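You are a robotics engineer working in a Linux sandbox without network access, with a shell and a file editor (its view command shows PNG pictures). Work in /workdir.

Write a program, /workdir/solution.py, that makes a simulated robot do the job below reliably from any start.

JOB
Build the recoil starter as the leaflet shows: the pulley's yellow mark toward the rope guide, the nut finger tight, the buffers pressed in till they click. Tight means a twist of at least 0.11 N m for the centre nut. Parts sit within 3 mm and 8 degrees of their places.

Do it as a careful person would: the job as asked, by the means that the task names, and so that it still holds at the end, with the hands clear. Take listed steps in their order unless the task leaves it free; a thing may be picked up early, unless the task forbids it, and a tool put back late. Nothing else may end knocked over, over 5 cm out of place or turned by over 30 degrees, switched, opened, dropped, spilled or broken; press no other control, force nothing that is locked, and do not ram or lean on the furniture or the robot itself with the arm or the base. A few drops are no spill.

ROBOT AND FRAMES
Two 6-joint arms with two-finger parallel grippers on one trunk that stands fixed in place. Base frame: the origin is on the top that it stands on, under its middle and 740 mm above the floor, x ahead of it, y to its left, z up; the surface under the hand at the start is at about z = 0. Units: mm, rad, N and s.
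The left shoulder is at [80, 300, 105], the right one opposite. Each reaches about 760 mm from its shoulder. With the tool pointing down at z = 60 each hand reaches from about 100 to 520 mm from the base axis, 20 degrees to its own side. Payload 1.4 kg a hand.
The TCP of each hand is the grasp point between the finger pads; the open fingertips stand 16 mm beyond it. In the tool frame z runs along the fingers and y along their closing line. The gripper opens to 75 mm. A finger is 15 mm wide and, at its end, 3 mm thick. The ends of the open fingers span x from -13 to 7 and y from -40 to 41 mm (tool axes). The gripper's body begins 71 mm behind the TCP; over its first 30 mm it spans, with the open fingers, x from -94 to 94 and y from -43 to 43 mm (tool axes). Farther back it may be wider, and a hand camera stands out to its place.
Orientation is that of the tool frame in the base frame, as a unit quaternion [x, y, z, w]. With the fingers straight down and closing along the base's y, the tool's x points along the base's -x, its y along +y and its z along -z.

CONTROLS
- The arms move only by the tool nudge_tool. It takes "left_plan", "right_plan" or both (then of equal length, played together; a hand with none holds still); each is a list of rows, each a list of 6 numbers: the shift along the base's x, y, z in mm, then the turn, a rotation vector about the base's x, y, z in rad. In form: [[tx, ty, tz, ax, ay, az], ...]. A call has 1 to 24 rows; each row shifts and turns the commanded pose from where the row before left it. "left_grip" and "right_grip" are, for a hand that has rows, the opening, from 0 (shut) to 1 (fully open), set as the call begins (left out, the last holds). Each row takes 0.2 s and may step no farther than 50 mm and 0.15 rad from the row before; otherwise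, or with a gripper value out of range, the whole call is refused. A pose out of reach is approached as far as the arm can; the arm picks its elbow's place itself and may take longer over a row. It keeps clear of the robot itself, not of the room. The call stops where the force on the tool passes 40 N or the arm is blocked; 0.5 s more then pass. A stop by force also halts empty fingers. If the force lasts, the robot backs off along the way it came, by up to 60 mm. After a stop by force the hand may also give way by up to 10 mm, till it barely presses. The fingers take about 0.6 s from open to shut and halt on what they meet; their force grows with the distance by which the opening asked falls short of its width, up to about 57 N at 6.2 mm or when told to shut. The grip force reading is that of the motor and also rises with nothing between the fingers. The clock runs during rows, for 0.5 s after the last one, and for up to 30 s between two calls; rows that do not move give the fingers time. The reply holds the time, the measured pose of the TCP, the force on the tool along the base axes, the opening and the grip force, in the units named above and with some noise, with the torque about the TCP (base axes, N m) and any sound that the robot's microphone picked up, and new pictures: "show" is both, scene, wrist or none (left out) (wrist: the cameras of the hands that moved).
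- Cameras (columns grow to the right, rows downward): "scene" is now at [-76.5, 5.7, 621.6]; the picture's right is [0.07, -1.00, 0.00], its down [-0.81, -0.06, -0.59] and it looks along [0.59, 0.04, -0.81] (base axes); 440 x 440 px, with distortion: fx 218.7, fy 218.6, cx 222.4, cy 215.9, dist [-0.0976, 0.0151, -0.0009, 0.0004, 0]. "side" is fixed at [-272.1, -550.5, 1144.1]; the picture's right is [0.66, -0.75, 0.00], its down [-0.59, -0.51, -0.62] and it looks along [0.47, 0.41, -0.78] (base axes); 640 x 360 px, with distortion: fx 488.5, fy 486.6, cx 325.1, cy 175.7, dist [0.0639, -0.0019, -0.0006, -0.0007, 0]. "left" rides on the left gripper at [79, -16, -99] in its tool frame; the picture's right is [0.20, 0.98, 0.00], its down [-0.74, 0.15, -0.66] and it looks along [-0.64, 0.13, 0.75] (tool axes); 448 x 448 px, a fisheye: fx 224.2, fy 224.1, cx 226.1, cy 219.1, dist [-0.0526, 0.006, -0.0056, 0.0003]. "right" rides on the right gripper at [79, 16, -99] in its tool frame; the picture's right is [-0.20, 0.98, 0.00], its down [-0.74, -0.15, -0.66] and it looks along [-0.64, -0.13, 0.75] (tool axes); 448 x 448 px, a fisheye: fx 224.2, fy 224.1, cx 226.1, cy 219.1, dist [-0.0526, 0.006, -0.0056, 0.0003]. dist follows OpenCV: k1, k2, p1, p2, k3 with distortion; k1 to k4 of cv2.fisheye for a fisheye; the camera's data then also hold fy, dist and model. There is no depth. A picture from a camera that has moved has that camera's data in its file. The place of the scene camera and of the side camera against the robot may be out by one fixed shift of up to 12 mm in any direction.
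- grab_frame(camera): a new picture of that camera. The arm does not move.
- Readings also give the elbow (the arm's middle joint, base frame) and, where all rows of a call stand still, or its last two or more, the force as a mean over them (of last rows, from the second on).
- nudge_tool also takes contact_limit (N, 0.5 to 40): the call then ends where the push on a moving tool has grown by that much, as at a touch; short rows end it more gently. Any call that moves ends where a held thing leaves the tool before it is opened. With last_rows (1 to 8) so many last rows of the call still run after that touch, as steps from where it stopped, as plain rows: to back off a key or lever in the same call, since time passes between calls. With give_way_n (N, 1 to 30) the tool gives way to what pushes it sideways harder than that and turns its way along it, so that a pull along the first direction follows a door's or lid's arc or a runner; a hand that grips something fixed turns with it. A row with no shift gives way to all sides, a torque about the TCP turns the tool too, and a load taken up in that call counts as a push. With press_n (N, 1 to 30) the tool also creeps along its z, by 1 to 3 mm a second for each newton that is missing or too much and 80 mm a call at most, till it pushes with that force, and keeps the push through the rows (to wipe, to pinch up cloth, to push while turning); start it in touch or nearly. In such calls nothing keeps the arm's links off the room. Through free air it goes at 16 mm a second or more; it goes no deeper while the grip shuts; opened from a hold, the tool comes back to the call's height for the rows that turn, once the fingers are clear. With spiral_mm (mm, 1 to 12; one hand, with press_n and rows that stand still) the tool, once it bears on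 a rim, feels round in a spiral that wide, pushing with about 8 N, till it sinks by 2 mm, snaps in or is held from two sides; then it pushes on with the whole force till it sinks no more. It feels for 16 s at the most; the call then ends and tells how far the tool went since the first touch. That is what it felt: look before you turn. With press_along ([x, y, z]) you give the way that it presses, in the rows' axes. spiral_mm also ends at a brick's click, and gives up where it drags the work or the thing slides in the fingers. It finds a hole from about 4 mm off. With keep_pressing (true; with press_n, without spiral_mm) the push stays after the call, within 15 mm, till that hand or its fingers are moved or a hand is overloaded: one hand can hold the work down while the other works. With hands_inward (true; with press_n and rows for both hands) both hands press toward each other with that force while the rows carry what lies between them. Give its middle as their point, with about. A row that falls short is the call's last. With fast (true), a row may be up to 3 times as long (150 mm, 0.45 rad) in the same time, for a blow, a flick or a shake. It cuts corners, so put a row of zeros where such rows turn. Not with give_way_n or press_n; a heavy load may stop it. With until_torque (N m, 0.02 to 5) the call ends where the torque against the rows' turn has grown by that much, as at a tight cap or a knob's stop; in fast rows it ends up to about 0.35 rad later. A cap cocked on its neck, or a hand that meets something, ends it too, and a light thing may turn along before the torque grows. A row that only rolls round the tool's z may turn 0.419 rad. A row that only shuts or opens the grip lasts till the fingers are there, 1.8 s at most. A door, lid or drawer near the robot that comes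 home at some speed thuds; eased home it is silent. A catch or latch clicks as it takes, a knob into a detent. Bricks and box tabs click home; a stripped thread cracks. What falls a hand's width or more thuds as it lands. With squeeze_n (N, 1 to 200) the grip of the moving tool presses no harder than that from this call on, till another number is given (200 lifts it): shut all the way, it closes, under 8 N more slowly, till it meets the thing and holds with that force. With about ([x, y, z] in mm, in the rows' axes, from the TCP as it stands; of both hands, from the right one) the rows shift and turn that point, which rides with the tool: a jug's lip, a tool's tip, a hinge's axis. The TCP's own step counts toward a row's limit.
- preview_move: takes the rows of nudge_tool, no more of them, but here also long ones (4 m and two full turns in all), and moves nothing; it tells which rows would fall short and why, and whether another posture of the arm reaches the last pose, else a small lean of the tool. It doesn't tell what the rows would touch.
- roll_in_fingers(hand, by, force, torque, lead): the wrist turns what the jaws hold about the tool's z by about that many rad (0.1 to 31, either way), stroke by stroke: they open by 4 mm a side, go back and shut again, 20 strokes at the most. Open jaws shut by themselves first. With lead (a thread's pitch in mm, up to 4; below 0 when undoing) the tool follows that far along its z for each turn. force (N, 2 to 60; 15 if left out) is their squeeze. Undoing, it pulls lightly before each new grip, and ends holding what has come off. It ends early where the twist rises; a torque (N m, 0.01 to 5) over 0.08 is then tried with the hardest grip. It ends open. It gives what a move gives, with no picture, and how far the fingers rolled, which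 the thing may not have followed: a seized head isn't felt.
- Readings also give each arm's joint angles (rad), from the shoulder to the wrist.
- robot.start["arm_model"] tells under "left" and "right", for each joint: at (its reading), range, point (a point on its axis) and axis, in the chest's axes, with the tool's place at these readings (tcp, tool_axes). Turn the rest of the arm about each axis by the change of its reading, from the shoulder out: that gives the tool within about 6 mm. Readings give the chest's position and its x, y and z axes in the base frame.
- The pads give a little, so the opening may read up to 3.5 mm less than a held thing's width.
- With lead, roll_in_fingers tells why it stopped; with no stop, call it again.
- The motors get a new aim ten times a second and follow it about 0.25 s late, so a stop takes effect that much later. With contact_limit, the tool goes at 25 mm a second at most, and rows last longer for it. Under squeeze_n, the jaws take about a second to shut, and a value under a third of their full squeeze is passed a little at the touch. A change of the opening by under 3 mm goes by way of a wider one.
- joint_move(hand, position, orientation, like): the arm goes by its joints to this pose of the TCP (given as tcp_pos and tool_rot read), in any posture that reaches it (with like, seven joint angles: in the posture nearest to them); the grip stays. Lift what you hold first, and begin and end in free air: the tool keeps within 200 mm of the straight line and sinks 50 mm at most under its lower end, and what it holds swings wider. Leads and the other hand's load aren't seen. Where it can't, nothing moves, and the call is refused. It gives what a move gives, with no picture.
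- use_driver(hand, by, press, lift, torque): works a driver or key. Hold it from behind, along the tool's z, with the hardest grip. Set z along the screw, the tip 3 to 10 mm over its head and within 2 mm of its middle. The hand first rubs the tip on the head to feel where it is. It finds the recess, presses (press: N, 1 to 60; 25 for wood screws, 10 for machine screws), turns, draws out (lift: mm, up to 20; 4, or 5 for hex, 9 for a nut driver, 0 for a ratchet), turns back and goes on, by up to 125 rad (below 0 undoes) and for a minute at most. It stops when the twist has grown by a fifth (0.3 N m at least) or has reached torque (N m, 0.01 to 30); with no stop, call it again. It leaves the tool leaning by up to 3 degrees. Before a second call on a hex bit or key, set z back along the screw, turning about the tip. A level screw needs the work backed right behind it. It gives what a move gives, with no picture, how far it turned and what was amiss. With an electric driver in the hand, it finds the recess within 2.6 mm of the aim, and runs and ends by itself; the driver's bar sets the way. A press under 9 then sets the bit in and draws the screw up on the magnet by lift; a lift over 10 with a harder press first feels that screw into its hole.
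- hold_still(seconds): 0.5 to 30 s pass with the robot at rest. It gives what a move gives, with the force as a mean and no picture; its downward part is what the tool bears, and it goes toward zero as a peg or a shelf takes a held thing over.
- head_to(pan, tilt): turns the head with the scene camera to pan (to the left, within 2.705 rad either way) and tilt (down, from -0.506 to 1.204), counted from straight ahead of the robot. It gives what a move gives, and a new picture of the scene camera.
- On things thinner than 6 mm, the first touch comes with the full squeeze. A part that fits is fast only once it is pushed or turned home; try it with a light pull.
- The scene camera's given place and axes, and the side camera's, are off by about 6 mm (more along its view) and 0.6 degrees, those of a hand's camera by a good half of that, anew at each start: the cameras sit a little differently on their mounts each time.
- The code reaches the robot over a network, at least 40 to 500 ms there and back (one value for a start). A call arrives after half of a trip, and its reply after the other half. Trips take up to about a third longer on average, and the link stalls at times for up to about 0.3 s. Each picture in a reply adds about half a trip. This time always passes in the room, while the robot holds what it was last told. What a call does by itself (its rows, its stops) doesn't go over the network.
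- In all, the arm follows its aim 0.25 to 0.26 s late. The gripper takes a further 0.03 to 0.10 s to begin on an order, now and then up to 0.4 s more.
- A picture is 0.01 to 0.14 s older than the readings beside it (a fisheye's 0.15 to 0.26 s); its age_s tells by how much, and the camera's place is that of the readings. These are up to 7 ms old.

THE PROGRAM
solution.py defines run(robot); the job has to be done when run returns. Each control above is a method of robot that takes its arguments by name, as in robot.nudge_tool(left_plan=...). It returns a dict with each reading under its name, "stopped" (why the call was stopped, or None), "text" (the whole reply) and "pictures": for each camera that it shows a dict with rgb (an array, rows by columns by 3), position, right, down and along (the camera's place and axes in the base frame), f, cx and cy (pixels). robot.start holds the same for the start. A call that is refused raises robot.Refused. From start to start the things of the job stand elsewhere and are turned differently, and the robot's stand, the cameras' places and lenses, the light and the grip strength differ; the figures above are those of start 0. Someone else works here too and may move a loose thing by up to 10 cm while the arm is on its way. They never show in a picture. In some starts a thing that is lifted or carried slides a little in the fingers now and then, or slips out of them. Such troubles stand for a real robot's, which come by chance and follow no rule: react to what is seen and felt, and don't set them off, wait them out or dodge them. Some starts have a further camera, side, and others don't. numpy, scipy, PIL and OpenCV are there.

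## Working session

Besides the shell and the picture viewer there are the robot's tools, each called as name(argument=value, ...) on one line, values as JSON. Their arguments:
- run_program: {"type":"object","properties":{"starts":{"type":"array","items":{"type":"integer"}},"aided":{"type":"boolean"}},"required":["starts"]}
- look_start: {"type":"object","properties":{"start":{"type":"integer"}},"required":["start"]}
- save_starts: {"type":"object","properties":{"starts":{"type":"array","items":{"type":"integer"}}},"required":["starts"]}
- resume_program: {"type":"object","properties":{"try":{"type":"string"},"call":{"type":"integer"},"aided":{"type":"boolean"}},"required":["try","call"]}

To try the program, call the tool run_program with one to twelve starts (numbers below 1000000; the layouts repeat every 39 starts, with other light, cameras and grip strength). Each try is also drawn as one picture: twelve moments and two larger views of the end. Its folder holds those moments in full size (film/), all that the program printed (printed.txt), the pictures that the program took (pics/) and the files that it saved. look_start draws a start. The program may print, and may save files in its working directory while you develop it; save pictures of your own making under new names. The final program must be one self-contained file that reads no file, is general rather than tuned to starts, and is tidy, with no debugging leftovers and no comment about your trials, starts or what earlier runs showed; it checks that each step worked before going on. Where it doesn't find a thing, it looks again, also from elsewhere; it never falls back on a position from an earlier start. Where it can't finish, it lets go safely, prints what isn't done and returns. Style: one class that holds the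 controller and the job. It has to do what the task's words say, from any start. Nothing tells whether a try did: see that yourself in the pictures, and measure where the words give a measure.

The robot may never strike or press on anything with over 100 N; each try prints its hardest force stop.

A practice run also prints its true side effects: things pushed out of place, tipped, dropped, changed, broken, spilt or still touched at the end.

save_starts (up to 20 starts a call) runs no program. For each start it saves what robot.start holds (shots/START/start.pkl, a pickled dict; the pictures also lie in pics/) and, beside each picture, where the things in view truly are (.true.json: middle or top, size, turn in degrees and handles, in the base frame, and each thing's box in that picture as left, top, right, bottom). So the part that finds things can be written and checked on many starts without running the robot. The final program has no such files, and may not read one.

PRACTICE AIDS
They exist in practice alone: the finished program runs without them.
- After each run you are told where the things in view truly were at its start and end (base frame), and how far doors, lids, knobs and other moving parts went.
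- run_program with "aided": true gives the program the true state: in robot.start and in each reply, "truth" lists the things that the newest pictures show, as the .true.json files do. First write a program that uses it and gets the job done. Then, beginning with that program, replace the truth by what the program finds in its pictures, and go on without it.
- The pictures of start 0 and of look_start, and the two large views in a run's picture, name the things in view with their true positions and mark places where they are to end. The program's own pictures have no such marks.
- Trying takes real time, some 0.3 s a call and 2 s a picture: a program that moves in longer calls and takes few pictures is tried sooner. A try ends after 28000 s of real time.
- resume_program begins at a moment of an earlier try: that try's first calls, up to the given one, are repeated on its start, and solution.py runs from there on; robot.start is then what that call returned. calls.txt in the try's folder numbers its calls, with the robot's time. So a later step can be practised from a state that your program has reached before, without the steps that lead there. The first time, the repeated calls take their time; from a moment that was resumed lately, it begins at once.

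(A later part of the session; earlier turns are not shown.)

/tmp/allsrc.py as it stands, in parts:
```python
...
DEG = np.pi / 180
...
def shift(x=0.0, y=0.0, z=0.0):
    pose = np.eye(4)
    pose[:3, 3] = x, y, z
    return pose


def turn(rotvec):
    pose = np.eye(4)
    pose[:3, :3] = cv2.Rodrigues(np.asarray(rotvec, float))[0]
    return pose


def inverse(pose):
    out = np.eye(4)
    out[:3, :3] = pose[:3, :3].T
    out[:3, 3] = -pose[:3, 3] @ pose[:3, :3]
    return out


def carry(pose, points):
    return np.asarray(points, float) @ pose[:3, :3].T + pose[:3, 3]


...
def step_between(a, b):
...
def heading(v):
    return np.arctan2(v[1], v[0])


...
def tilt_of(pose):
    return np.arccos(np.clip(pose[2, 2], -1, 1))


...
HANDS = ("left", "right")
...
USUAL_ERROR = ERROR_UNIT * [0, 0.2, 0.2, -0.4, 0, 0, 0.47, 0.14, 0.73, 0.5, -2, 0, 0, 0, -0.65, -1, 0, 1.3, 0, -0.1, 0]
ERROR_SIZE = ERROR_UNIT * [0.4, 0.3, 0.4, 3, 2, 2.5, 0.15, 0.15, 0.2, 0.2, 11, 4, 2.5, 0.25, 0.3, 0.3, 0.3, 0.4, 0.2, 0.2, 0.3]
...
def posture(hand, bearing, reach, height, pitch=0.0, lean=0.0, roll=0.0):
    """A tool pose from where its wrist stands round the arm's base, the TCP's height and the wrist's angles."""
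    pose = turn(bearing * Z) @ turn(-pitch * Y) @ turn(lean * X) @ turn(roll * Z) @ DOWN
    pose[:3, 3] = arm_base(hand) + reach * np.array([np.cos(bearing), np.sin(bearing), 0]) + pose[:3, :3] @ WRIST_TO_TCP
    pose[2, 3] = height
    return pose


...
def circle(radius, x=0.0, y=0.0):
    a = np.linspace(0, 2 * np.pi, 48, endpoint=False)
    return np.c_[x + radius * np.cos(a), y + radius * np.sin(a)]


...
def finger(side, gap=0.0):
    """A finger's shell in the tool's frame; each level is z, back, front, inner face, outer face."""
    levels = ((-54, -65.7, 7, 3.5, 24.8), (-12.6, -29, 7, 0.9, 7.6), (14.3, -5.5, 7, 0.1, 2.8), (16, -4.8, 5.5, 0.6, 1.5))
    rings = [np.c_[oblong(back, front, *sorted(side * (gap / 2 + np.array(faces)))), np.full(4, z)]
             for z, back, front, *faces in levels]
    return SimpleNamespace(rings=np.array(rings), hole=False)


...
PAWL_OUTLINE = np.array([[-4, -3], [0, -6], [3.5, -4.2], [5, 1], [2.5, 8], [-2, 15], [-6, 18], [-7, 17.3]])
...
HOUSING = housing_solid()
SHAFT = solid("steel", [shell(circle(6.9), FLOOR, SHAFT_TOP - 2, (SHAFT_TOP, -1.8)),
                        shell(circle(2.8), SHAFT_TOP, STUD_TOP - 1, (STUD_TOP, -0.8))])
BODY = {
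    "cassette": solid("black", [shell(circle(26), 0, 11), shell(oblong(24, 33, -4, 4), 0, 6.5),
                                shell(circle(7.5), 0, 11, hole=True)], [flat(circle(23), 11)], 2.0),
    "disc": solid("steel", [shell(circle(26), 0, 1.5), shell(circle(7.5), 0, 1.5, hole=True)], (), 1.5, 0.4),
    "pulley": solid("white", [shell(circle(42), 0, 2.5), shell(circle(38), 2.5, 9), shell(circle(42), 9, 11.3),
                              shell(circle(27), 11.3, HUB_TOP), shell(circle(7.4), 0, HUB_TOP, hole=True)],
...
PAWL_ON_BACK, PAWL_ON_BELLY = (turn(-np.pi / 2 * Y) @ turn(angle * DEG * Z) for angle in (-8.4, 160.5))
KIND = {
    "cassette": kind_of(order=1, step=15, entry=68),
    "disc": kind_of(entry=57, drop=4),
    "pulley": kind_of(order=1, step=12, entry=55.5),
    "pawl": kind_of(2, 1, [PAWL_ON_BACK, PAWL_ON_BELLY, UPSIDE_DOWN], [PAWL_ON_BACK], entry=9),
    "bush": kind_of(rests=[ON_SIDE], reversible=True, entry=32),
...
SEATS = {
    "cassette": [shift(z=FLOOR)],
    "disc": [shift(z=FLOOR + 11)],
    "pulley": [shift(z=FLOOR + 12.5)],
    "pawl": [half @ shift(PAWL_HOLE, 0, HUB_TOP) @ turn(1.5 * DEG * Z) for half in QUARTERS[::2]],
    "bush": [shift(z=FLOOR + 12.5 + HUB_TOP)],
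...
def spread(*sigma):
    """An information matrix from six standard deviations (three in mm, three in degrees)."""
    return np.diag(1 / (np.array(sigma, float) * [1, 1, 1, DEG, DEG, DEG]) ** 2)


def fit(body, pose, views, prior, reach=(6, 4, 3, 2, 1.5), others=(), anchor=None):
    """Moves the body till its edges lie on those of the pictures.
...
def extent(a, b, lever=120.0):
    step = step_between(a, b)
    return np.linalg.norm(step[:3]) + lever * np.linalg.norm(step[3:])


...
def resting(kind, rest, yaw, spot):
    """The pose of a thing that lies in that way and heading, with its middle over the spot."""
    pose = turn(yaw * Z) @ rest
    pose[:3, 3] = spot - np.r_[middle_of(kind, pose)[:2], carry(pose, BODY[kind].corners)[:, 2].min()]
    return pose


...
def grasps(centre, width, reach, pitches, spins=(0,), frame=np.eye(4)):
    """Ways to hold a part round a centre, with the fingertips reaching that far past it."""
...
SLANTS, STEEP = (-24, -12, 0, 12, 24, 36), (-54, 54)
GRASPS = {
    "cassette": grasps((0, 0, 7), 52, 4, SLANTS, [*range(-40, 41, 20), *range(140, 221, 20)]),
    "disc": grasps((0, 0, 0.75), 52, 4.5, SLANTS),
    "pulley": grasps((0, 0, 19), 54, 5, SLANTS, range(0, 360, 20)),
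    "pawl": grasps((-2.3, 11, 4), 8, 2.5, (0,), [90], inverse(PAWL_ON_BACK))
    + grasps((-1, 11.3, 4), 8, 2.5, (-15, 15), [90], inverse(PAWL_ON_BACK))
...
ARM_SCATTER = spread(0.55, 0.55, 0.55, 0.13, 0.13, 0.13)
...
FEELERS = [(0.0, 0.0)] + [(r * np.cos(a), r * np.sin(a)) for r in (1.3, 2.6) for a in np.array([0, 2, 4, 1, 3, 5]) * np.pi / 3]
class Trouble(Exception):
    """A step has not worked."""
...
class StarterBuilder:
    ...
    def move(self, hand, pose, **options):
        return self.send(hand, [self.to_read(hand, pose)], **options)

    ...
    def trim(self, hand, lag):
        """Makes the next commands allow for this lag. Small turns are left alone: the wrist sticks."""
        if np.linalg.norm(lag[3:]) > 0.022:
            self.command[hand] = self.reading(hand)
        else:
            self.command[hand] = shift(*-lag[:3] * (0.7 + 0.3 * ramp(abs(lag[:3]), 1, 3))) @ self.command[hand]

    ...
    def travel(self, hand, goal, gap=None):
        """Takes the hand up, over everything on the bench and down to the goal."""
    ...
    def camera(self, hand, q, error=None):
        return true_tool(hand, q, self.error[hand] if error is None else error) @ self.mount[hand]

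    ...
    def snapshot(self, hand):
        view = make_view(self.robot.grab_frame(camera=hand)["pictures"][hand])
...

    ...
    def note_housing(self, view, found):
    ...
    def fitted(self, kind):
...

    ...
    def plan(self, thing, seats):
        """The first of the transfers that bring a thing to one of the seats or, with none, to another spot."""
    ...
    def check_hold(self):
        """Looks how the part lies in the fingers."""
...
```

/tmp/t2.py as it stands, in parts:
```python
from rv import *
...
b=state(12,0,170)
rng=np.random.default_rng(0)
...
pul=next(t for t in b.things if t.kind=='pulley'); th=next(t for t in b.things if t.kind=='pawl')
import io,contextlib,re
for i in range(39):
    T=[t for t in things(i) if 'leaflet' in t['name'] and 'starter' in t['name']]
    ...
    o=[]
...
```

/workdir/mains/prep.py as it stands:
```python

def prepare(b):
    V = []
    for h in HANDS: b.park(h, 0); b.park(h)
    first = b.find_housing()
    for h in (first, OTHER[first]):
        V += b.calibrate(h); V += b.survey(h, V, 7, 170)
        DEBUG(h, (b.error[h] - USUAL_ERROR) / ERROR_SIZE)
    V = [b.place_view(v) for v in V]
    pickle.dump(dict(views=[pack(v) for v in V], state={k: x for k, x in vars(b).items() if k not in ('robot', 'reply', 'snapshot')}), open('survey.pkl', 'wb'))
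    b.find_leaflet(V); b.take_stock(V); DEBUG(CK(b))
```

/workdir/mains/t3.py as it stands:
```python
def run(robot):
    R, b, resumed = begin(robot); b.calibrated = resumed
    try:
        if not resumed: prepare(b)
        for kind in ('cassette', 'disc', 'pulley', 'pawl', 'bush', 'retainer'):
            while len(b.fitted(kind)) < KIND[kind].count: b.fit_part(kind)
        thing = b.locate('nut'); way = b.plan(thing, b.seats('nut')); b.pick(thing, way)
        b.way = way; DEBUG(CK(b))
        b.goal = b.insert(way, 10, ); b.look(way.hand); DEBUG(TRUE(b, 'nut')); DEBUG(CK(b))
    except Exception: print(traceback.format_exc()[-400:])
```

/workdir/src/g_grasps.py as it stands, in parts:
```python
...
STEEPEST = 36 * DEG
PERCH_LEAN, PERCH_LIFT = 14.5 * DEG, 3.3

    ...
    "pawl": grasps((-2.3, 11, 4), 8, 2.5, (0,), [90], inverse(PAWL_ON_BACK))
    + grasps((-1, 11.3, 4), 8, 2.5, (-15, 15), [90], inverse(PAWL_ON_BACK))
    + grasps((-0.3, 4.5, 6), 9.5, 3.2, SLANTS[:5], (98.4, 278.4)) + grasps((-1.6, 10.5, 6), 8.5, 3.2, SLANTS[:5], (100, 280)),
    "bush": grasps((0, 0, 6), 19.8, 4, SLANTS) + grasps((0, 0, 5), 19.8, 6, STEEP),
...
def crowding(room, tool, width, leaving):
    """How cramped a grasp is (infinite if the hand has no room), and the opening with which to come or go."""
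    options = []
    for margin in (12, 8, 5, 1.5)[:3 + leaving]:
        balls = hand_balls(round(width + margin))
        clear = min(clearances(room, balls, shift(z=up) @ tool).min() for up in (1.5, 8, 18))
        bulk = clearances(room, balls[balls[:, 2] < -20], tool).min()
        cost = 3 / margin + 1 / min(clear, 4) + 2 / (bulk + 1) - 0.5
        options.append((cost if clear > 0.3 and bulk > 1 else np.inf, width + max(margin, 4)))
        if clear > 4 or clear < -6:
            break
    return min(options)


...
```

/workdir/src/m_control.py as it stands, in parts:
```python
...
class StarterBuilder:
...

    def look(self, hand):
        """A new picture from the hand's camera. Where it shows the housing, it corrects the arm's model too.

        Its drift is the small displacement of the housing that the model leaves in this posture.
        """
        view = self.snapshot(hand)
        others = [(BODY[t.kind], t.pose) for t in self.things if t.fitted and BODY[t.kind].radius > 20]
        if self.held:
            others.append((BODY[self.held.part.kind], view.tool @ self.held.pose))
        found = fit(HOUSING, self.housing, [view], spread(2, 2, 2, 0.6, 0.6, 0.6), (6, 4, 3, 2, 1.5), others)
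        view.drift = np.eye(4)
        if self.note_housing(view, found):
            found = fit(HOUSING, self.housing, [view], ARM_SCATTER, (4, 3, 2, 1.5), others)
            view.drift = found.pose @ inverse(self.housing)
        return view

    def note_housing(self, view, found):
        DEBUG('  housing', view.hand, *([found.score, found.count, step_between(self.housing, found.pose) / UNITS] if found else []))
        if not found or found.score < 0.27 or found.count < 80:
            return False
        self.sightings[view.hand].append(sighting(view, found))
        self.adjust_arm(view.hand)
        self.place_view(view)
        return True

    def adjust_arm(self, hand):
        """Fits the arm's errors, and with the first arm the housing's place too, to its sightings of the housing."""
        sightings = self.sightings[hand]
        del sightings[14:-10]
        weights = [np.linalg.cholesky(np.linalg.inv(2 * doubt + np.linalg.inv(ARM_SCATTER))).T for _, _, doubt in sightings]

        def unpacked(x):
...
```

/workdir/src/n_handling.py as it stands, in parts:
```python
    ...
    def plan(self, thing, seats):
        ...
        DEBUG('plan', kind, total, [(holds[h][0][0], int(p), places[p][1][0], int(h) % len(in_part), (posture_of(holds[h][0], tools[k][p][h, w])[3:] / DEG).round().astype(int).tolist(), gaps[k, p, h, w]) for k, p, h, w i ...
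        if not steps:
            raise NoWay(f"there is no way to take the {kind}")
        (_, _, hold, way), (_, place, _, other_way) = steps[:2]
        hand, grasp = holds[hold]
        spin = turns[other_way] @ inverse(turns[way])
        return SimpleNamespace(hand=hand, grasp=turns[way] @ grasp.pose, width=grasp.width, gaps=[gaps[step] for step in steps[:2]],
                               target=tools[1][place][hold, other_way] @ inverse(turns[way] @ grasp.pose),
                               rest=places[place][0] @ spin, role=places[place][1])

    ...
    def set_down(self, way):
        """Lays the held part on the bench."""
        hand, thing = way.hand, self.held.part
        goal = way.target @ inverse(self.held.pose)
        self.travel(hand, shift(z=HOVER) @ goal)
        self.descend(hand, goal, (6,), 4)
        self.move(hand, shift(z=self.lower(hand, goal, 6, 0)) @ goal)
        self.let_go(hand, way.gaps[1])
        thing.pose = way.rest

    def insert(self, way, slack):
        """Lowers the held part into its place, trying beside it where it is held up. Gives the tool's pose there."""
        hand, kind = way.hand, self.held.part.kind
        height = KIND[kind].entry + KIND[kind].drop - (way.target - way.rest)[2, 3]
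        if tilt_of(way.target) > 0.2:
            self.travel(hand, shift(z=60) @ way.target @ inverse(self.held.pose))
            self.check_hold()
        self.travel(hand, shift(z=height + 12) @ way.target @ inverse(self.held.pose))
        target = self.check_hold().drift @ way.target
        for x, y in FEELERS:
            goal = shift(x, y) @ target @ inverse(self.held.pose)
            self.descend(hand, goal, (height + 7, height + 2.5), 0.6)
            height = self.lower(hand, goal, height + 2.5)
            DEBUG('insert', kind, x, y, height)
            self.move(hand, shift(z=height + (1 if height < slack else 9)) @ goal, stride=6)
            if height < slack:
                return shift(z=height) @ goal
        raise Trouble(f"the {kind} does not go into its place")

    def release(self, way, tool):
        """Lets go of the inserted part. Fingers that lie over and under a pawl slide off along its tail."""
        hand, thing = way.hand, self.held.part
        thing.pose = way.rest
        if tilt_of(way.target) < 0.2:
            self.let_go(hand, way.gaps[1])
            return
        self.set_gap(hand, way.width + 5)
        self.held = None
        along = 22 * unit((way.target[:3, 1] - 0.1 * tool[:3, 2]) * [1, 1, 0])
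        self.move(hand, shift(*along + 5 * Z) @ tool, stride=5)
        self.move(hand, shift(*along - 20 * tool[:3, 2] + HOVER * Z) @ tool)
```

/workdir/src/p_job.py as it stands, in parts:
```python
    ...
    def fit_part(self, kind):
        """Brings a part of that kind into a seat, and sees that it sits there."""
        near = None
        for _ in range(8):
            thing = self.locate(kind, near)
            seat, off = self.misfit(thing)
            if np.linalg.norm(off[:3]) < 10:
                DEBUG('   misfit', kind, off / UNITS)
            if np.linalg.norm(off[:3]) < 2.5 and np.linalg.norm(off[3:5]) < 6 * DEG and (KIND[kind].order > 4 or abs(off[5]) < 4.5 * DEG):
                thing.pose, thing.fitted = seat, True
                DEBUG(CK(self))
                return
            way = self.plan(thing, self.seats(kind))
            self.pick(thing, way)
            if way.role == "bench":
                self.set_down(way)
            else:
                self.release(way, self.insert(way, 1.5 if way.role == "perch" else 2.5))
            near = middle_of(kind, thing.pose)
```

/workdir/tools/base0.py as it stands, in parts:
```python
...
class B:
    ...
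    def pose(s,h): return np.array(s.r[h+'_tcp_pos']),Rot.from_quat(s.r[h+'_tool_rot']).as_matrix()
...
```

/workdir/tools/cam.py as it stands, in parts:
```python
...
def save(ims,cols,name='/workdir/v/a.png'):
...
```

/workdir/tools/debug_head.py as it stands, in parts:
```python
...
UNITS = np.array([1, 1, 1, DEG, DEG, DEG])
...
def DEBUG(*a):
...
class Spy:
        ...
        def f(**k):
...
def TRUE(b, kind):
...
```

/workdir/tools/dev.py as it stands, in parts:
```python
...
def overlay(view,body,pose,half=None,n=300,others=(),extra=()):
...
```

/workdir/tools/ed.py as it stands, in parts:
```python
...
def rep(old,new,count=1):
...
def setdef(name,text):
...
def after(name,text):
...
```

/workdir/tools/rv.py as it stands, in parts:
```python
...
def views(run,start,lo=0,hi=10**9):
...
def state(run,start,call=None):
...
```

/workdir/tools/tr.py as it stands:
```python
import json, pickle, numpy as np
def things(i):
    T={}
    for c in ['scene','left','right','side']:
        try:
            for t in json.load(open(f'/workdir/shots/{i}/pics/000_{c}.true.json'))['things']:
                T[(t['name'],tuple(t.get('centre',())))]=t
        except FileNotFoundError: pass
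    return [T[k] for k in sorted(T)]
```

View /workdir/v/a.png

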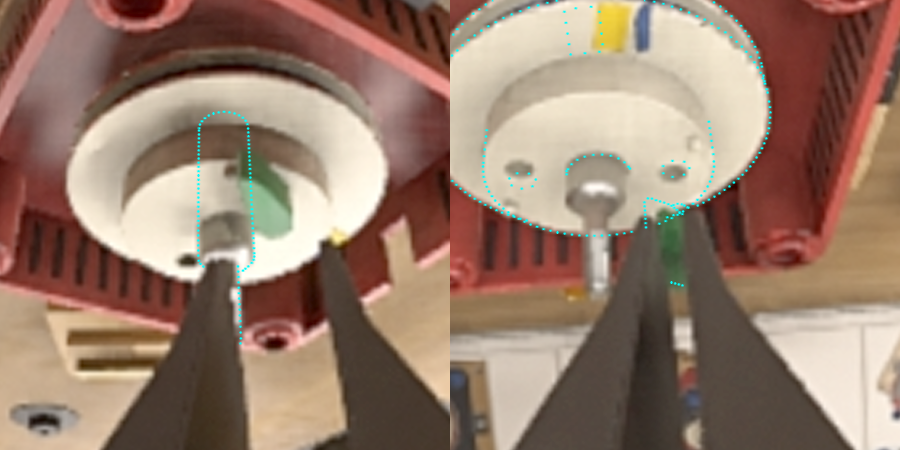

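```bash
cd /workdir; cat > /tmp/e.py <<'E'
from ed import *
rep("    + grasps((-0.3, 4.5, 6), 9.5, 3.2, SLANTS[:5], (98.4, 278.4)) + grasps((-1.6, 10.5, 6), 8.5, 3.2, SLANTS[:5], (100, 280)),",
"    + grasps((-3.3, 5.8, 6), 24.5, 3.2, SLANTS[:5], (15.4, 195.4))\n    + grasps((-0.4, 6.6, 6), 24.5, 3.2, SLANTS[1:4], (15.4, 195.4)),")
setdef('descend','''
    def descend(self, hand, goal, heights, tolerance, up=Z):
        """Comes down through free air to these heights over the goal. Never turning back, the joints lag steadily."""
        for height in [*heights, *heights[-1:] * 4]:
            self.move(hand, shift(*height * up) @ goal, stride=6)
            lag = self.lag(hand, shift(*height * up) @ goal)
            if height == heights[-1]:
                if lag[2] < -3.5:
                    raise Trouble("something is in the hand's way")
                if np.linalg.norm(lag[:2]) < tolerance and lag[2] > -1:
                    return
                lag[2] *= lag[2] < -1
            self.trim(hand, lag)
''')
setdef('lower','''
    def lower(self, hand, goal, height, deepest=-3.0, up=Z):
        """Goes down from that height over the goal till the tool is held up. Gives the height at which it stays."""
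        aim, stalls = height, 0
        height = -self.lag(hand, goal)[2]
        while stalls < 2 and height > deepest and height - aim < 16:
            step = 3 if stalls else np.clip(height - deepest, 2.5, 10)
            aim -= step
            self.move(hand, shift(*max(aim, 0) * up + min(aim, 0) * Z) @ goal, stride=4)
            lag = self.lag(hand, goal)
            DEBUG('   lower', aim, -lag / UNITS, self.reply[hand + '_wrist_force'], self.reply['stopped'])
            stalls, height = (stalls + 1) * (height + lag[2] < 0.3 * step), -lag[2]
            if not stalls:
                self.trim(hand, np.r_[0.7 * (lag[:3] + height * up), 0, 0, 0])
        return height
''')
setdef('look','''
    def look(self, hand):
        """A new picture from the hand's camera. Where it shows the housing, it corrects the arm's model too.

        Its drift is the small displacement of the housing that the model leaves in this posture.
        """
        view = self.snapshot(hand)
        load = [(BODY[self.held.part.kind], view.tool @ self.held.pose)] if self.held else []
        others = load + [(body, pose) for body, pose in self.others()[1:] if body.radius > 20]
        found = fit(HOUSING, self.housing, [view], spread(2, 2, 2, 0.6, 0.6, 0.6), (6, 4, 3, 2, 1.5), others)
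        view.drift = np.eye(4)
        if self.note_housing(view, found):
            found = fit(HOUSING, self.housing, [view], ARM_SCATTER, (4, 3, 2, 1.5), others)
            view.drift = found.pose @ inverse(self.housing)
            if self.fitted("pulley") and extent(view.pose, self.housing, 0) < 270:
                self.follow_pulley(view, load)
        return view

    def follow_pulley(self, view, load):
        """The pulley turns freely on its shaft: notes how it stands now, with the pawls that are on it."""
        pulley = self.fitted("pulley")[0]
        pawls = [t for t in self.things if t.kind == "pawl" and t.pose is not None and extent(t.pose, pulley.pose, 0) < 36]
        others = load + self.others(pulley, *pawls) + [(BODY["pawl"], t.pose) for t in pawls]
        expected = view.drift @ pulley.pose
        found = max((fit(BODY["pulley"], expected @ turn(angle * DEG * Z), [view], spread(0.5, 0.5, 0.3, 0.1, 0.1, 4),
                         others=others, anchor=expected) for angle in (0, -7, 7)), key=lambda f: f.score)
        motion = pulley.pose @ turn(step_between(expected, found.pose)[5] * Z) @ inverse(pulley.pose)
        for thing in [pulley, *pawls]:
            thing.pose = motion @ thing.pose
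        DEBUG('  pulley', found.score, step_between(expected, found.pose) / UNITS, 'sd', np.linalg.inv(found.information + spread(.5, .5, .3, .1, .1, 40))[5, 5] ** .5 / DEG, 'yaw', heading(pulley.pose[:, 0]) / DEG, TRUE(self, 'pulley'))
''')
setdef('seats','''
    def base(self, kind):
        return self.fitted("pulley")[0].pose if kind == "pawl" else self.housing

    def seats(self, kind):
        """The poses in which a part of that kind is fitted, as far as they are free."""
        seats = [self.base(kind) @ seat for seat in SEATS[kind]]
        return [seat for seat in seats if all(extent(seat, t.pose, 0) > 5 for t in self.fitted(kind))]
''')
rep("role=places[place][1])","role=places[place][1], base=self.base(kind))")
setdef('insert','''
    def insert(self, way, slack):
        """Lowers the held part into its place, trying beside it where it is held up. Gives the tool's pose there."""
        hand, kind, up = way.hand, self.held.part.kind, way.target[:3, 2] / way.target[2, 2]
        height, leaning = KIND[kind].entry + KIND[kind].drop - (way.target - way.rest)[2, 3], tilt_of(way.target) > 0.2
        if leaning:
            self.travel(hand, shift(z=60) @ way.target @ inverse(self.held.pose))
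            self.check_hold()
        self.travel(hand, shift(z=height + 12) @ way.target @ inverse(self.held.pose))
        for k, (x, y) in enumerate(FEELERS):
            if k % 2 == 0:
                target = self.check_hold().drift @ self.base(kind) @ inverse(way.base) @ way.target
            goal = shift(x, y) @ target @ inverse(self.held.pose)
            self.descend(hand, goal, (height + 7, height + 2.5), 0.6, up)
            height = self.lower(hand, goal, height + 2.5, -0.3 if leaning else -3, up)
            DEBUG('insert', kind, x, y, height)
            self.move(hand, shift(z=height + (1 if height < slack else 10)) @ goal, stride=6)
            if height < slack:
                return shift(z=height) @ goal
        raise Trouble(f"the {kind} does not go into its place")
''')
rep("        thing.pose = way.rest\n        if tilt_of","        thing.pose = self.base(thing.kind) @ inverse(way.base) @ way.rest\n        if tilt_of")
rep("tilt_of(way.target) > 0.2","np.hypot(*up[:2]) > 0.2")
rep("        if tilt_of(way.target) < 0.2:","        if abs(way.target[2, 2]) > 0.98:")
E
./py /tmp/e.py
python3 - <<'E'
s=open('/tmp/t2.py').read()
s=s[:s.index('for i in range(39)')]+'''
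def cost(th):
    s=io.StringIO()
    with contextlib.redirect_stdout(s):
        try: b.plan(th,b.seats('pawl'))
        except NoWay: pass
    t=s.getvalue(); return t.split()[2][:4]+' '+''.join(a+c for a,c in re.findall(r"\\('(.)', \\d+, '(.)'",t)[1::2])
th2=[t for t in b.things if t.kind=='pawl'][1]
for x,y,yaw in [(340,40,-90),(362,0,-90),(362,150,-85),(282,150,-95),(362,-164,-95),(282,-164,-85),(282,0,-90),(320,348,-90),(362,-60,-95),(362,70,-85)]:
    H=shift(x+10,y)@turn(yaw*DEG*Z)
    for t in b.things:
        if t.fitted: t.pose=H@inverse(b.housing)@t.pose
    b.housing=H; b.error={h:USUAL_ERROR+ERROR_SIZE*rng.normal(size=21) for h in HANDS}
    th.pose=resting('pawl',PAWL_ON_BACK,rng.uniform(0,6),carry(H,[0,-150,0])); o=[]; t0=time.time()
    for k in (None,0,1):
        th2.fitted=k is not None; th2.pose=None if k is None else pul.pose@SEATS['pawl'][k]; o.append(cost(th))
    th2.fitted=False
    print(x,y,o,round(time.time()-t0))
'''
open('/tmp/t2.py','w').write(s)
E
./py /tmp/t2.py
```

```text
340 40 ['14.5 lbrpls', 'inf ', '14.5 lbrpls'] 2
362 0 ['13.7 rpls', 'inf ', '13.7 rpls'] 2
362 150 ['14.0 lbrpls', 'inf ', '14.0 lbrpls'] 2
282 150 ['14.1 lbrpls', 'inf ', '14.1 lbrpls'] 2
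362 -164 ['inf ', 'inf ', 'inf '] 2
282 -164 ['inf ', 'inf ', 'inf '] 2
282 0 ['14.7 rbrpls', 'inf ', '14.7 rbrpls'] 3
320 348 ['inf ', 'inf ', 'inf '] 1
362 -60 ['inf ', 'inf ', 'inf '] 2
362 70 ['14.3 rbrpls', 'inf ', '14.3 rbrpls'] 3
```

```bash
cd /workdir; cat > /tmp/e.py <<'E'
from ed import *
rep('''which to come or go."""
    options = []
''','''which to come or go."""
    options, tool = [], shift(z=3.0 * (tool[2, 2] > -0.5)) @ tool
''')
rep("14.5 * DEG, 3.3","15.5 * DEG, 3.0")
rep("grasps((-1, 11.3, 4), 8, 2.5, (-15, 15), [90]","grasps((-1, 11.3, 4), 8, 2.5, (-30, -15, 15), [90]")
E
./py /tmp/e.py; ./py /tmp/t2.py
cat > /tmp/t.py <<'E'
from rv import *
im=np.full((400,1200,3),255,np.uint8)
for j,g in enumerate(GRASPS['pawl'][:4]):
    f=lambda p: np.int32(np.c_[p[:,0]*6+100+300*j,250-p[:,1]*6])
    cv2.polylines(im,[f(PAWL_OUTLINE)],True,(0,150,0)); cv2.polylines(im,[f(circle(2.6))],True,(0,150,0))
    r=finger(1).rings; P=carry(g.pose,np.vstack([r[1:,0],r[:0:-1,1]])); cv2.polylines(im,[f(P)],False,(0,0,0))
save([im],1)
E
./py /tmp/t.py
```

```text
340 40 ['9.95 lpls', 'inf ', '10.0 lprs'] 1
362 0 ['9.92 lprs', 'inf ', '9.92 lprs'] 2
362 150 ['9.78 lpls', 'inf ', '9.78 lpls'] 1
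282 150 ['10.0 lpls', 'inf ', '10.0 lpls'] 1
362 -164 ['12.8 rblprs', 'inf ', '12.8 rblprs'] 3
282 -164 ['12.7 rblprs', '12.7 rblprs', '12.8 rblprs'] 3
282 0 ['9.80 rpls', 'inf ', '9.80 rpls'] 1
320 348 ['inf ', 'inf ', 'inf '] 1
362 -60 ['12.9 lblprs', 'inf ', '12.9 lblprs'] 3
362 70 ['9.36 rpls', 'inf ', '9.36 rpls'] 1
```

View /workdir/v/a.png

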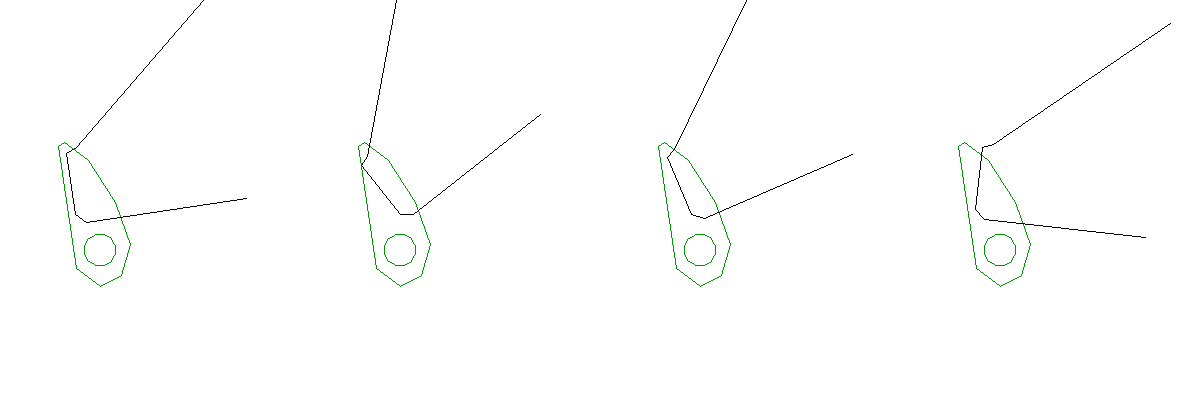

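```bash
cd /workdir; cat > /tmp/e.py <<'E'
from ed import *
rep("            way = self.plan(thing, self.seats(kind))\n","            way = self.plan(thing, self.next_seats(kind))\n")
after('seats','''
    def next_seats(self, kind):
        """The last pawl has only its own hole to perch in, so the hole whose perches face the robot is left for it."""
        seats = self.seats(kind)
        return [min(seats, key=lambda seat: seat[:2, 1] @ seat[:2, 3])] if kind == "pawl" else seats
''')
rep("grasps((-1, 11.3, 4), 8, 2.5, (-30, -15, 15), [90], inverse(PAWL_ON_BACK))","grasps((-1, 11.3, 4), 8, 2.5, (-15, 15), [90], inverse(PAWL_ON_BACK))")
E
./py /tmp/e.py; ./py /tmp/t2.py;  CK="12:0:170 12:1:199 12:6:183" ./build mains/prep.py mains/t3.py
```

```text
340 40 ['9.95 lpls', 'inf ', '10.0 lprs'] 1
362 0 ['9.92 lprs', 'inf ', '9.92 lprs'] 2
362 150 ['9.78 lpls', 'inf ', '9.78 lpls'] 1
282 150 ['10.0 lpls', 'inf ', '10.0 lpls'] 1
362 -164 ['12.8 rblprs', 'inf ', '12.8 rblprs'] 2
282 -164 ['12.8 rblprs', 'inf ', '12.8 rblprs'] 2
282 0 ['9.80 rpls', 'inf ', '9.80 rpls'] 1
320 348 ['inf ', 'inf ', 'inf '] 1
362 -60 ['12.9 lblprs', 'inf ', '12.9 lblprs'] 3
362 70 ['9.36 rpls', 'inf ', '9.36 rpls'] 1
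1742 solution.py
```

resume_program(try="012_start0", call=170, aided=true)

```text
start 0: the program ran to its end; ended at 799 s after 259 calls; force stops 0; side effects: none; picture: runs/021_start0/film.png
truly, at the start (base frame, mm): spring cassette middle [176.0, 130.0, 6.0], turned -106.0 degrees; spring cover disc middle [292.0, 203.0, 19.0], turned -60.0 degrees; rope pulley middle [407.0, 304.0, 13.0], turned 180.0 degrees; pawl middle [208.0, 5.0, 4.0], turned -99.0 degrees; pawl middle [173.0, -7.0, 4.0], turned 96.0 degrees; friction bush middle [490.0, 20.0, 5.0], turned 124.0 degrees; pawl retainer middle [290.0, 344.0, 6.0], turned 61.0 degrees; rope guide middle [432.0, 173.0, 9.0], turned -143.0 degrees; air baffle middle [439.0, -154.0, 8.0], turned -81.0 degrees; centre nut middle [380.0, -323.0, 6.0], turned -130.0 degrees; corner buffer middle [443.0, 36.0, 11.0], turned 110.0 degrees; corner buffer middle [359.0, -116.0, 9.0], turned -29.0 degrees; corner buffer middle [508.0, 82.0, 11.0], turned 66.0 degrees; corner buffer middle [433.0, -21.0, 11.0], turned 104.0 degrees; shim board middle [292.0, 203.0, 9.0], turned -60.0 degrees; starter parts board middle [249.0, -227.0, 12.0], turned -95.0 degrees
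truly, at the end (base frame, mm): rope pulley middle [340.0, 40.0, 48.0], turned -114.0 degrees; pawl middle [340.0, 57.0, 58.0], turned 73.0 degrees; pawl middle [338.0, 25.0, 58.0], turned -83.0 degrees; friction bush middle [490.0, 20.0, 5.0], turned 124.0 degrees; pawl retainer middle [290.0, 344.0, 6.0], turned 61.0 degrees; rope guide middle [432.0, 173.0, 9.0], turned -143.0 degrees; air baffle middle [439.0, -154.0, 8.0], turned -81.0 degrees; centre nut middle [380.0, -323.0, 6.0], turned -130.0 degrees; corner buffer middle [443.0, 36.0, 11.0], turned 110.0 degrees; corner buffer middle [359.0, -116.0, 9.0], turned -29.0 degrees; corner buffer middle [508.0, 82.0, 11.0], turned 66.0 degrees; corner buffer middle [433.0, -21.0, 11.0], turned 104.0 degrees; starter leaflet middle [639.0, 40.0, 133.0], turned -90.0 degrees; shim board middle [292.0, 203.0, 9.0], turned -60.0 degrees; starter parts board middle [249.0, -227.0, 12.0], turned -95.0 degrees
.py", line 1737, in run
    while len(b.fitted(kind)) < KIND[kind].count: b.fit_part(kind)
                                                  ~~~~~~~~~~^^^^^^
  File "solution.py", line 1665, in fit_part
    way = self.plan(thing, self.next_seats(kind))
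  File "solution.py", line 1543, in plan
    raise NoWay(f"there is no way to take the {kind}")
<run_path>.NoWay: there is no way to take the bush
```

```bash
cd /workdir; W=150 ./lg 21 0 170 | grep -v 'lower\|hover\|in hand\|CK'
```

```text
[c170] resumed 357.70
[c172] pulley 0.51 [-0.32 -0.06 -0.15 -0. 0. 0.93] sd 0.69 yaw -89.52 [([340,40,48],-90,0)]
[c174] pulley 0.60 [-0.67 -0.42 -0.31 0.04 0.01 -1.6 ] sd 0.39 yaw -91.11 [([340,40,48],-90,0)]
[c174] located pawl 0.66 [221.56 1.85 4.1 ] tilt 90.82 [([208,5,4],-99,90),([173,-7,4],96,90)]
[c174] plan pawl 13.61 [('r',0,'b',1,[-12,-4,14],20),('r',2,'p',1,[73,27,-82],13),('l',2,'p',14,[0,0,-80],36.5),('l',12,'p',14,[0,0,83],36.5),('r',12,
[c179] pulley 0.56 [-0.55 -0.1 -0.21 -0.01 0.03 1.91] sd 0.53 yaw -89.20 [([340,40,48],-90,0)]
[c183] gripped 7.90 38.90 [-0.71 -0.46 0.39 -0.13 0.46 -0.17]
[c187] pulley 0.61 [-0.63 -0.45 -0.44 -0.01 0.01 -0.91] sd 0.37 yaw -90.11 [([340,40,48],-90,0)]
[c189] pulley 0.57 [-0.72 -0.47 -0.61 -0.02 0.03 0.13] sd 0.38 yaw -89.98 [([340,40,48],-90,0)]
[c198] insert pawl 0.00 0.00 3.54
[c204] insert pawl 1.30 0.00 2.83
[c206] pulley 0.58 [-0.8 -0.22 -0.57 -0.02 0.04 -0.13] sd 0.37 yaw -90.10 [([340,40,48],-90,0)]
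[c214] insert pawl -0.65 1.13 -0.73
[c220] pulley 0.64 [-1.3 -0.78 -0.24 -0. -0.01 -5.77] sd 0.41 yaw -95.88 [([340,40,48],-96,0)]
[c222] pulley 0.54 [-1. -0.95 -0.3 -0.03 -0.01 0.43] sd 0.58 yaw -95.45 [([340,40,48],-96,0)]
[c222] located pawl 0.66 [356.59 13.93 57.86] tilt 0.03 [([342,18,58],-145,0),([173,-7,4],96,90)]
[c222] misfit pawl [ -0. -0. -0. -0.01 -0.03 -56. ]
[c222] plan pawl 8.79 [('l',0,'b',14,[0,0,-84],36.5),('l',12,'p',14,[0,0,78],36.5),('r',12,'p',15,[12,-1,-5],36.5),('r',1,'s',15,[8,9,49],36.5)]
[c227] pulley 0.63 [-0.83 -0.6 0. 0. -0.01 -0.82] sd 0.46 yaw -96.27 [([340,40,48],-96,0)]
[c231] gripped 23.70 33.10 [-0.93 -0.37 0.16 -0.51 0.4 0.07]
[c235] pulley 0.64 [-1.23 -1.01 -0.26 0.01 -0.03 0.26] sd 0.36 yaw -96.01 [([340,40,48],-96,0)]
[c240] insert pawl 0.00 0.00 7.99
[c247] insert pawl 1.30 0.00 7.96
[c249] pulley 0.63 [-1.14 -0.98 -0.21 0. -0.03 0. ] sd 0.34 yaw -96.00 [([340,40,48],-96,0)]
[c253] insert pawl -0.65 1.13 7.76
[c259] insert pawl -0.65 -1.13 7.65
[c261] pulley 0.63 [-1.1 -1. -0.22 0.01 -0.03 -0.08] sd 0.32 yaw -96.08 [([340,40,48],-96,0)]
[c265] insert pawl 0.65 1.13 7.78
[c273] insert pawl -1.30 0.00 0.08
[c278] pulley 0.63 [-1.45 -0.31 -0.13 -0.01 -0.01 1.42] sd 0.39 yaw -94.66 [([340,40,48],-94,0)]
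[c280] pulley 0.59 [-1.23 0.1 -0.09 0.01 0.01 0.02] sd 0.46 yaw -94.64 [([340,40,48],-94,0)]
[c280] located pawl 0.78 [350.23 57.72 57.09] tilt 0.32 [([336,63,58],32,0),([173,-7,4],96,90)]
[c280] misfit pawl [ -1.76 -1.43 -0.72 0.04 -0.35 -56.43]
[c280] plan pawl 10.40 [('l',0,'b',13,[-3,-11,73],32.5),('l',12,'p',13,[-3,-12,73],36.5),('r',12,'p',15,[12,-1,-5],36.5),('r',1,'s',15,[8,9,50],36.5)]
[c283] pulley 0.70 [-1.21 -0.47 -0.1 -0.02 -0.02 0.14] sd 0.37 yaw -94.51 [([340,40,48],-94,0)]
[c287] gripped 24.10 32.70 [ 0.14 0.27 0.57 -0.78 0.72 0.25]
[c290] pulley 0.68 [-1.18 -0.37 -0.05 -0.01 -0.01 1.43] sd 0.34 yaw -93.07 [([340,40,48],-93,0)]
[c298] insert pawl 0.00 0.00 -1.54
[c303] pulley 0.63 [-0.82 -0.12 -0.11 -0.01 -0.01 -1.42] sd 0.41 yaw -94.50 [([340,40,48],-94,0)]
[c305] pulley 0.57 [-0.56 0.34 -0.16 0.02 0. -0.24] sd 0.45 yaw -94.73 [([340,40,48],-94,0)]
[c305] located pawl 0.78 [351.98 59.12 57.84] tilt 0.05 [([337,63,58],36,0),([173,-7,4],96,90)]
[c305] misfit pawl [ -0. 0. -0. -0.01 -0.03 -56. ]
[c305] plan pawl 4.28 [('r',0,'b',15,[12,-1,-5],36.5),('r',1,'s',15,[8,9,50],36.5)]
[c310] pulley 0.60 [-0.58 -0.24 -0.31 -0.01 0.01 0.46] sd 0.32 yaw -94.27 [([340,40,48],-94,0)]
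[c314] gripped 23.70 33.70 [-0.6 0.05 -2.08 -0.26 -0.37 0.02]
[c317] pulley 0.54 [-0.43 -0.44 -0.26 -0.02 -0.01 -0.31] sd 0.44 yaw -94.58 [([340,40,48],-94,0)]
[c325] insert pawl 0.00 0.00 -0.62
[c328] located pawl 0.78 [349.82 53.81 57.84] tilt 0.13 [([335,58,58],90,0),([173,-7,4],96,90)]
[c328] misfit pawl [-0. 0. -0. 0. -0. 0.]
[c330] pulley 0.63 [-0.62 0.04 -0.27 -0.02 0.01 1.74] sd 0.75 yaw -92.83 [([340,40,48],-94,0)]
[c332] located pawl 0.64 [186.81 -9.52 5.34] tilt 89.90 [([335,58,58],90,0),([173,-7,4],96,90)]
[c332] plan pawl 10.62 [('l',0,'b',1,[-15,4,-13],20),('l',10,'p',1,[74,19,-85],13),('r',10,'p',10,[0,0,-89],36.5),('r',1,'s',10,[0,0,52],36.5)]
[c336] pulley 0.70 [-0.58 0.12 -0.16 0.01 0.04 -1.29] sd 0.47 yaw -94.12 [([340,40,48],-94,0)]
[c340] gripped 8.00 42.70 [-0.41 0.48 -0.08 -0.35 0.91 0.39]
[c343] pulley 0.55 [-0.61 0.18 -0.27 0.04 0.02 -0.53] sd 0.53 yaw -94.65 [([340,40,48],-94,0)]
[c345] pulley 0.49 [-0.69 0.19 -0.34 0.08 0.02 -1.02] sd 0.88 yaw -95.66 [([340,40,48],-94,0)]
[c351] insert pawl 0.00 0.00 4.27
[c359] insert pawl 1.30 0.00 4.05
[c361] pulley 0.50 [-0.79 0.08 -0.35 0.08 0.02 0.03] sd 0.88 yaw -95.63 [([340,40,48],-89,0)]
[c366] insert pawl -0.65 1.13 2.33
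[c371] insert pawl -0.65 -1.13 5.09
[c373] pulley 0.55 [-0.68 -0.07 -0.27 0.09 0.03 -3.59] sd 0.86 yaw -99.22 [([340,40,48],-98,0)]
[c378] insert pawl 0.65 1.13 4.82
[c389] insert pawl -1.30 0.00 -0.34
[c395] pulley 0.58 [-1.17 0.27 -0.06 -0.01 -0.01 -5.88] sd 0.40 yaw -105.08 [([340,40,48],-105,0)]
[c397] pulley 0.60 [-1.19 -0.3 -0.26 -0.01 0.02 0.03] sd 0.43 yaw -105.01 [([340,40,48],-105,0)]
[c397] located pawl 0.65 [345.23 15.63 60.65] tilt 14.47 [([338,58,58],79,0),([331,19,61],111,14)]
[c397] misfit pawl [ 0.91 -0.66 2.18 -14.64 13. -147.57]
[c397] plan pawl 5.10 [('r',0,'b',10,[-7,13,-92],36.5),('r',1,'s',10,[0,0,41],36.5)]
[c401] pulley 0.69 [-1.1 -0.08 -0.09 0.01 -0.01 0.08] sd 0.39 yaw -104.80 [([340,40,48],-105,0)]
[c405] gripped 22.90 33.20 [ 0.34 -0.12 0.31 0.02 0.08 0.19]
[c409] pulley 0.56 [-0.21 -0.24 -0.07 -0.03 -0.01 -2.57] sd 0.54 yaw -106.97 [([340,40,48],-108,0)]
[c413] insert pawl 0.00 0.00 4.08
[c420] insert pawl 1.30 0.00 -10.08
[c425] pulley 0.44 [-0.88 0.06 0.05 -0.04 0.01 -5.94] sd 0.66 yaw -111.58 [([340,40,48],-114,0)]
[c427] pulley 0.15 [-0.29 0.04 -0.06 -0. -0.01 1.76] sd 0.56 yaw -106.86 [([340,40,48],-114,0)]
[c427] located pawl 0.65 [352.17 11.86 43.44] tilt 69.05 [([340,57,58],73,0),([338,25,58],-83,0)]
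[c427] misfit pawl [-0.03 -0.19 -0.2 0. 0. -0. ]
[c429] pulley 0.08 [ 0.3 -0.06 -0.01 -0. -0. 4.09] sd 1.02 yaw -98.58 [([340,40,48],-114,0)]
[c429] located bush 0.44 [504.29 14.86 5.09] tilt 0.23 [([490,20,5],124,0)]
[c429] plan bush inf []
```

```bash
cd /workdir; W=150 ./lg 21 0 186 | grep 'lower\|in hand\|insert' | awk '{n=substr($1,3)+0; if (n<216 || (n>340 && n<392)) print}' | sed 's/None//; s/lower//'
cat > /tmp/t.py <<'E'
from rv import *
b=state(12,0,170)
V=views(21,0,189,206)+views(21,0,345,373)
print([(v.call,[(t['centre'],t['yaw'],t['tilt']) for t in v.truth if t['name'] in('pawl',)]) for v in V])
save([overlay(v,SHAFT,v.housing,half=65,n=400) for v in V[1:4]],3)
E
./py /tmp/t.py
```

```text
[c187] in hand 0.53 64 [-0.43 -0.06 -0.14 0.04 0.36 -0.13] gap 7.90
[c189] in hand 0.59 63 [ 0.13 0. 0.04 -0.24 0.35 0.52] gap 7.90
[c196]  0.34 [ 0.56 0.49 3.88 0.75 -0.5 0.16] [0.2,0,1.4] 
[c197]  -3.84 [ 1.4 1.11 3.64 1.21 -1.23 0.19] [-0.3,0,2] 
[c198]  -6.84 [ 2.36 2.12 3.54 1.51 -1.92 0.18] [-0.1,0.7,2.8] 
[c198] insert pawl 0.00 0.00 3.54
[c202]  -0.31 [ 1.68 1.23 3.19 0.48 -0.25 0.14] [-0.7,0.5,1] 
[c203]  -3.80 [ 1.96 1.46 3.01 0.84 -1.05 0.08] [-0.4,0.2,1.5] 
[c204]  -6.80 [ 2.52 1.57 2.83 1.21 -1.23 0.19] [-1.3,-0.6,2] 
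[c204] insert pawl 1.30 0.00 2.83
[c206] in hand 0.51 63 [-0.03 -0.08 -0.03 0.09 0.21 -0.26] gap 7.90
[c212]  0.81 [ 0.43 0.42 3.66 0.23 -0.55 -0.07] [0.6,-0.3,1.3] 
[c213]  -2.19 [ 1.08 0.72 2.44 0.46 -0.88 -0.12] [0,-0.4,0.6] 
[c214]  -4.93 [ 1.75 0.72 -0.73 0.55 -0.83 -0.24] [0.6,-0.4,1.3] 
[c214] insert pawl -0.65 1.13 -0.73
[c343] in hand 0.56 75 [0.41 0.17 0.08 0.19 0.59 0.74] gap 8.00
[c345] in hand 0.48 37 [ 0.1 0.25 -0.04 -0.07 -0.27 -0.23] gap 8.00
[c349]  1.75 [ 1.88 -2.08 4.39 -0.88 0.15 -0.33] [-0.2,0,1.2] 
[c350]  -2.95 [ 2.38 -1.9 4.25 -1.53 -0.42 -0.29] [-0.4,0.1,3.1] 
[c351]  -5.95 [ 2.87 -2.13 4.27 -2.08 -0.76 -0.18] [-0.1,0.5,2.6] 
[c351] insert pawl 0.00 0.00 4.27
[c357]  0.08 [ 1.09 -0.92 3.85 -0.82 0.17 -0.52] [-1.3,0.2,0.6] 
[c358]  -4.07 [ 1.48 -1.33 3.8 -1.53 -0.42 -0.44] [-0.4,0.7,1.1] 
[c359]  -7.07 [ 2.07 -1.96 4.05 -1.95 -0.89 -0.38] [-0.6,1.3,2.6] 
[c359] insert pawl 1.30 0.00 4.05
[c361] in hand 0.50 27 [-0.06 0.05 -0.01 -0.07 -0. -0.15] gap 8.00
[c364]  0.97 [ 1.63 -2.66 3.22 -0.33 0.46 -0.52] [-0.1,0.4,0.3] 
[c365]  -2.54 [ 1.71 -2.51 3.12 -0.94 0.01 -0.52] [0.3,-1,1.7] 
[c366]  -5.54 [ 1.92 -2.29 2.33 -1.23 -0.12 -0.49] [0.5,-0.4,0.8] 
[c366] insert pawl -0.65 1.13 2.33
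[c370]  -0.85 [ 1.58 -2.17 5.02 -0.74 0.2 -0.42] [1.2,-0.5,1.4] 
[c371]  -3.85 [ 1.99 -2.77 5.09 -1.13 -0.34 -0.3 ] [0.5,-0.3,2.2] 
[c371] insert pawl -0.65 -1.13 5.09
[c373] in hand 0.50 45 [-0.06 0.09 -0.01 -0.02 -0.03 -0.06] gap 8.00
[c377]  0.00 [ 0.48 -1.25 5.21 -0.95 -0.07 -0.45] [1,-0.2,1.1] 
[c378]  -3.00 [ 1.18 -1.79 4.82 -1.24 -0.47 -0.4 ] [-0.4,-0.6,-0.1] 
[c378] insert pawl 0.65 1.13 4.82
[c386]  0.50 [ 0.85 -1.49 3.61 -0.27 0.42 -0.42] [1.2,0.2,1.1] 
[c387]  -3.41 [-0.12 -1.58 0.19 -0.3 0.24 -0.47] [0.1,0.7,1.3] 
[c388]  -5.91 [ 0.39 -1.31 -0.15 -0.74 0.04 -0.29] [-0.6,-0.4,0.7] 
[c389]  -8.91 [ 1.18 -1.96 -0.34 -1.12 -0.29 -0.27] [0.8,-0.4,0.8] 
[c389] insert pawl -1.30 0.00 -0.34
[(189, [([344.0, 15.0, 80.0], -143.0, 16), ([173.0, -7.0, 4.0], 96.0, 90)]), (206, [([343.0, 19.0, 74.0], -142.0, 16), ([173.0, -7.0, 4.0], 96.0, 90)]), (345, [([335.0, 58.0, 58.0], 90.0, 0), ([335.0, 20.0, 81.0], 114.0, 15)]), (361, [([334.0, 57.0, 58.0], 95.0, 0), ([335.0, 21.0, 73.0], 112.0, 15)]), (373, [([336.0, 58.0, 58.0], 86.0, 0), ([334.0, 17.0, 75.0], 112.0, 16)])]
```

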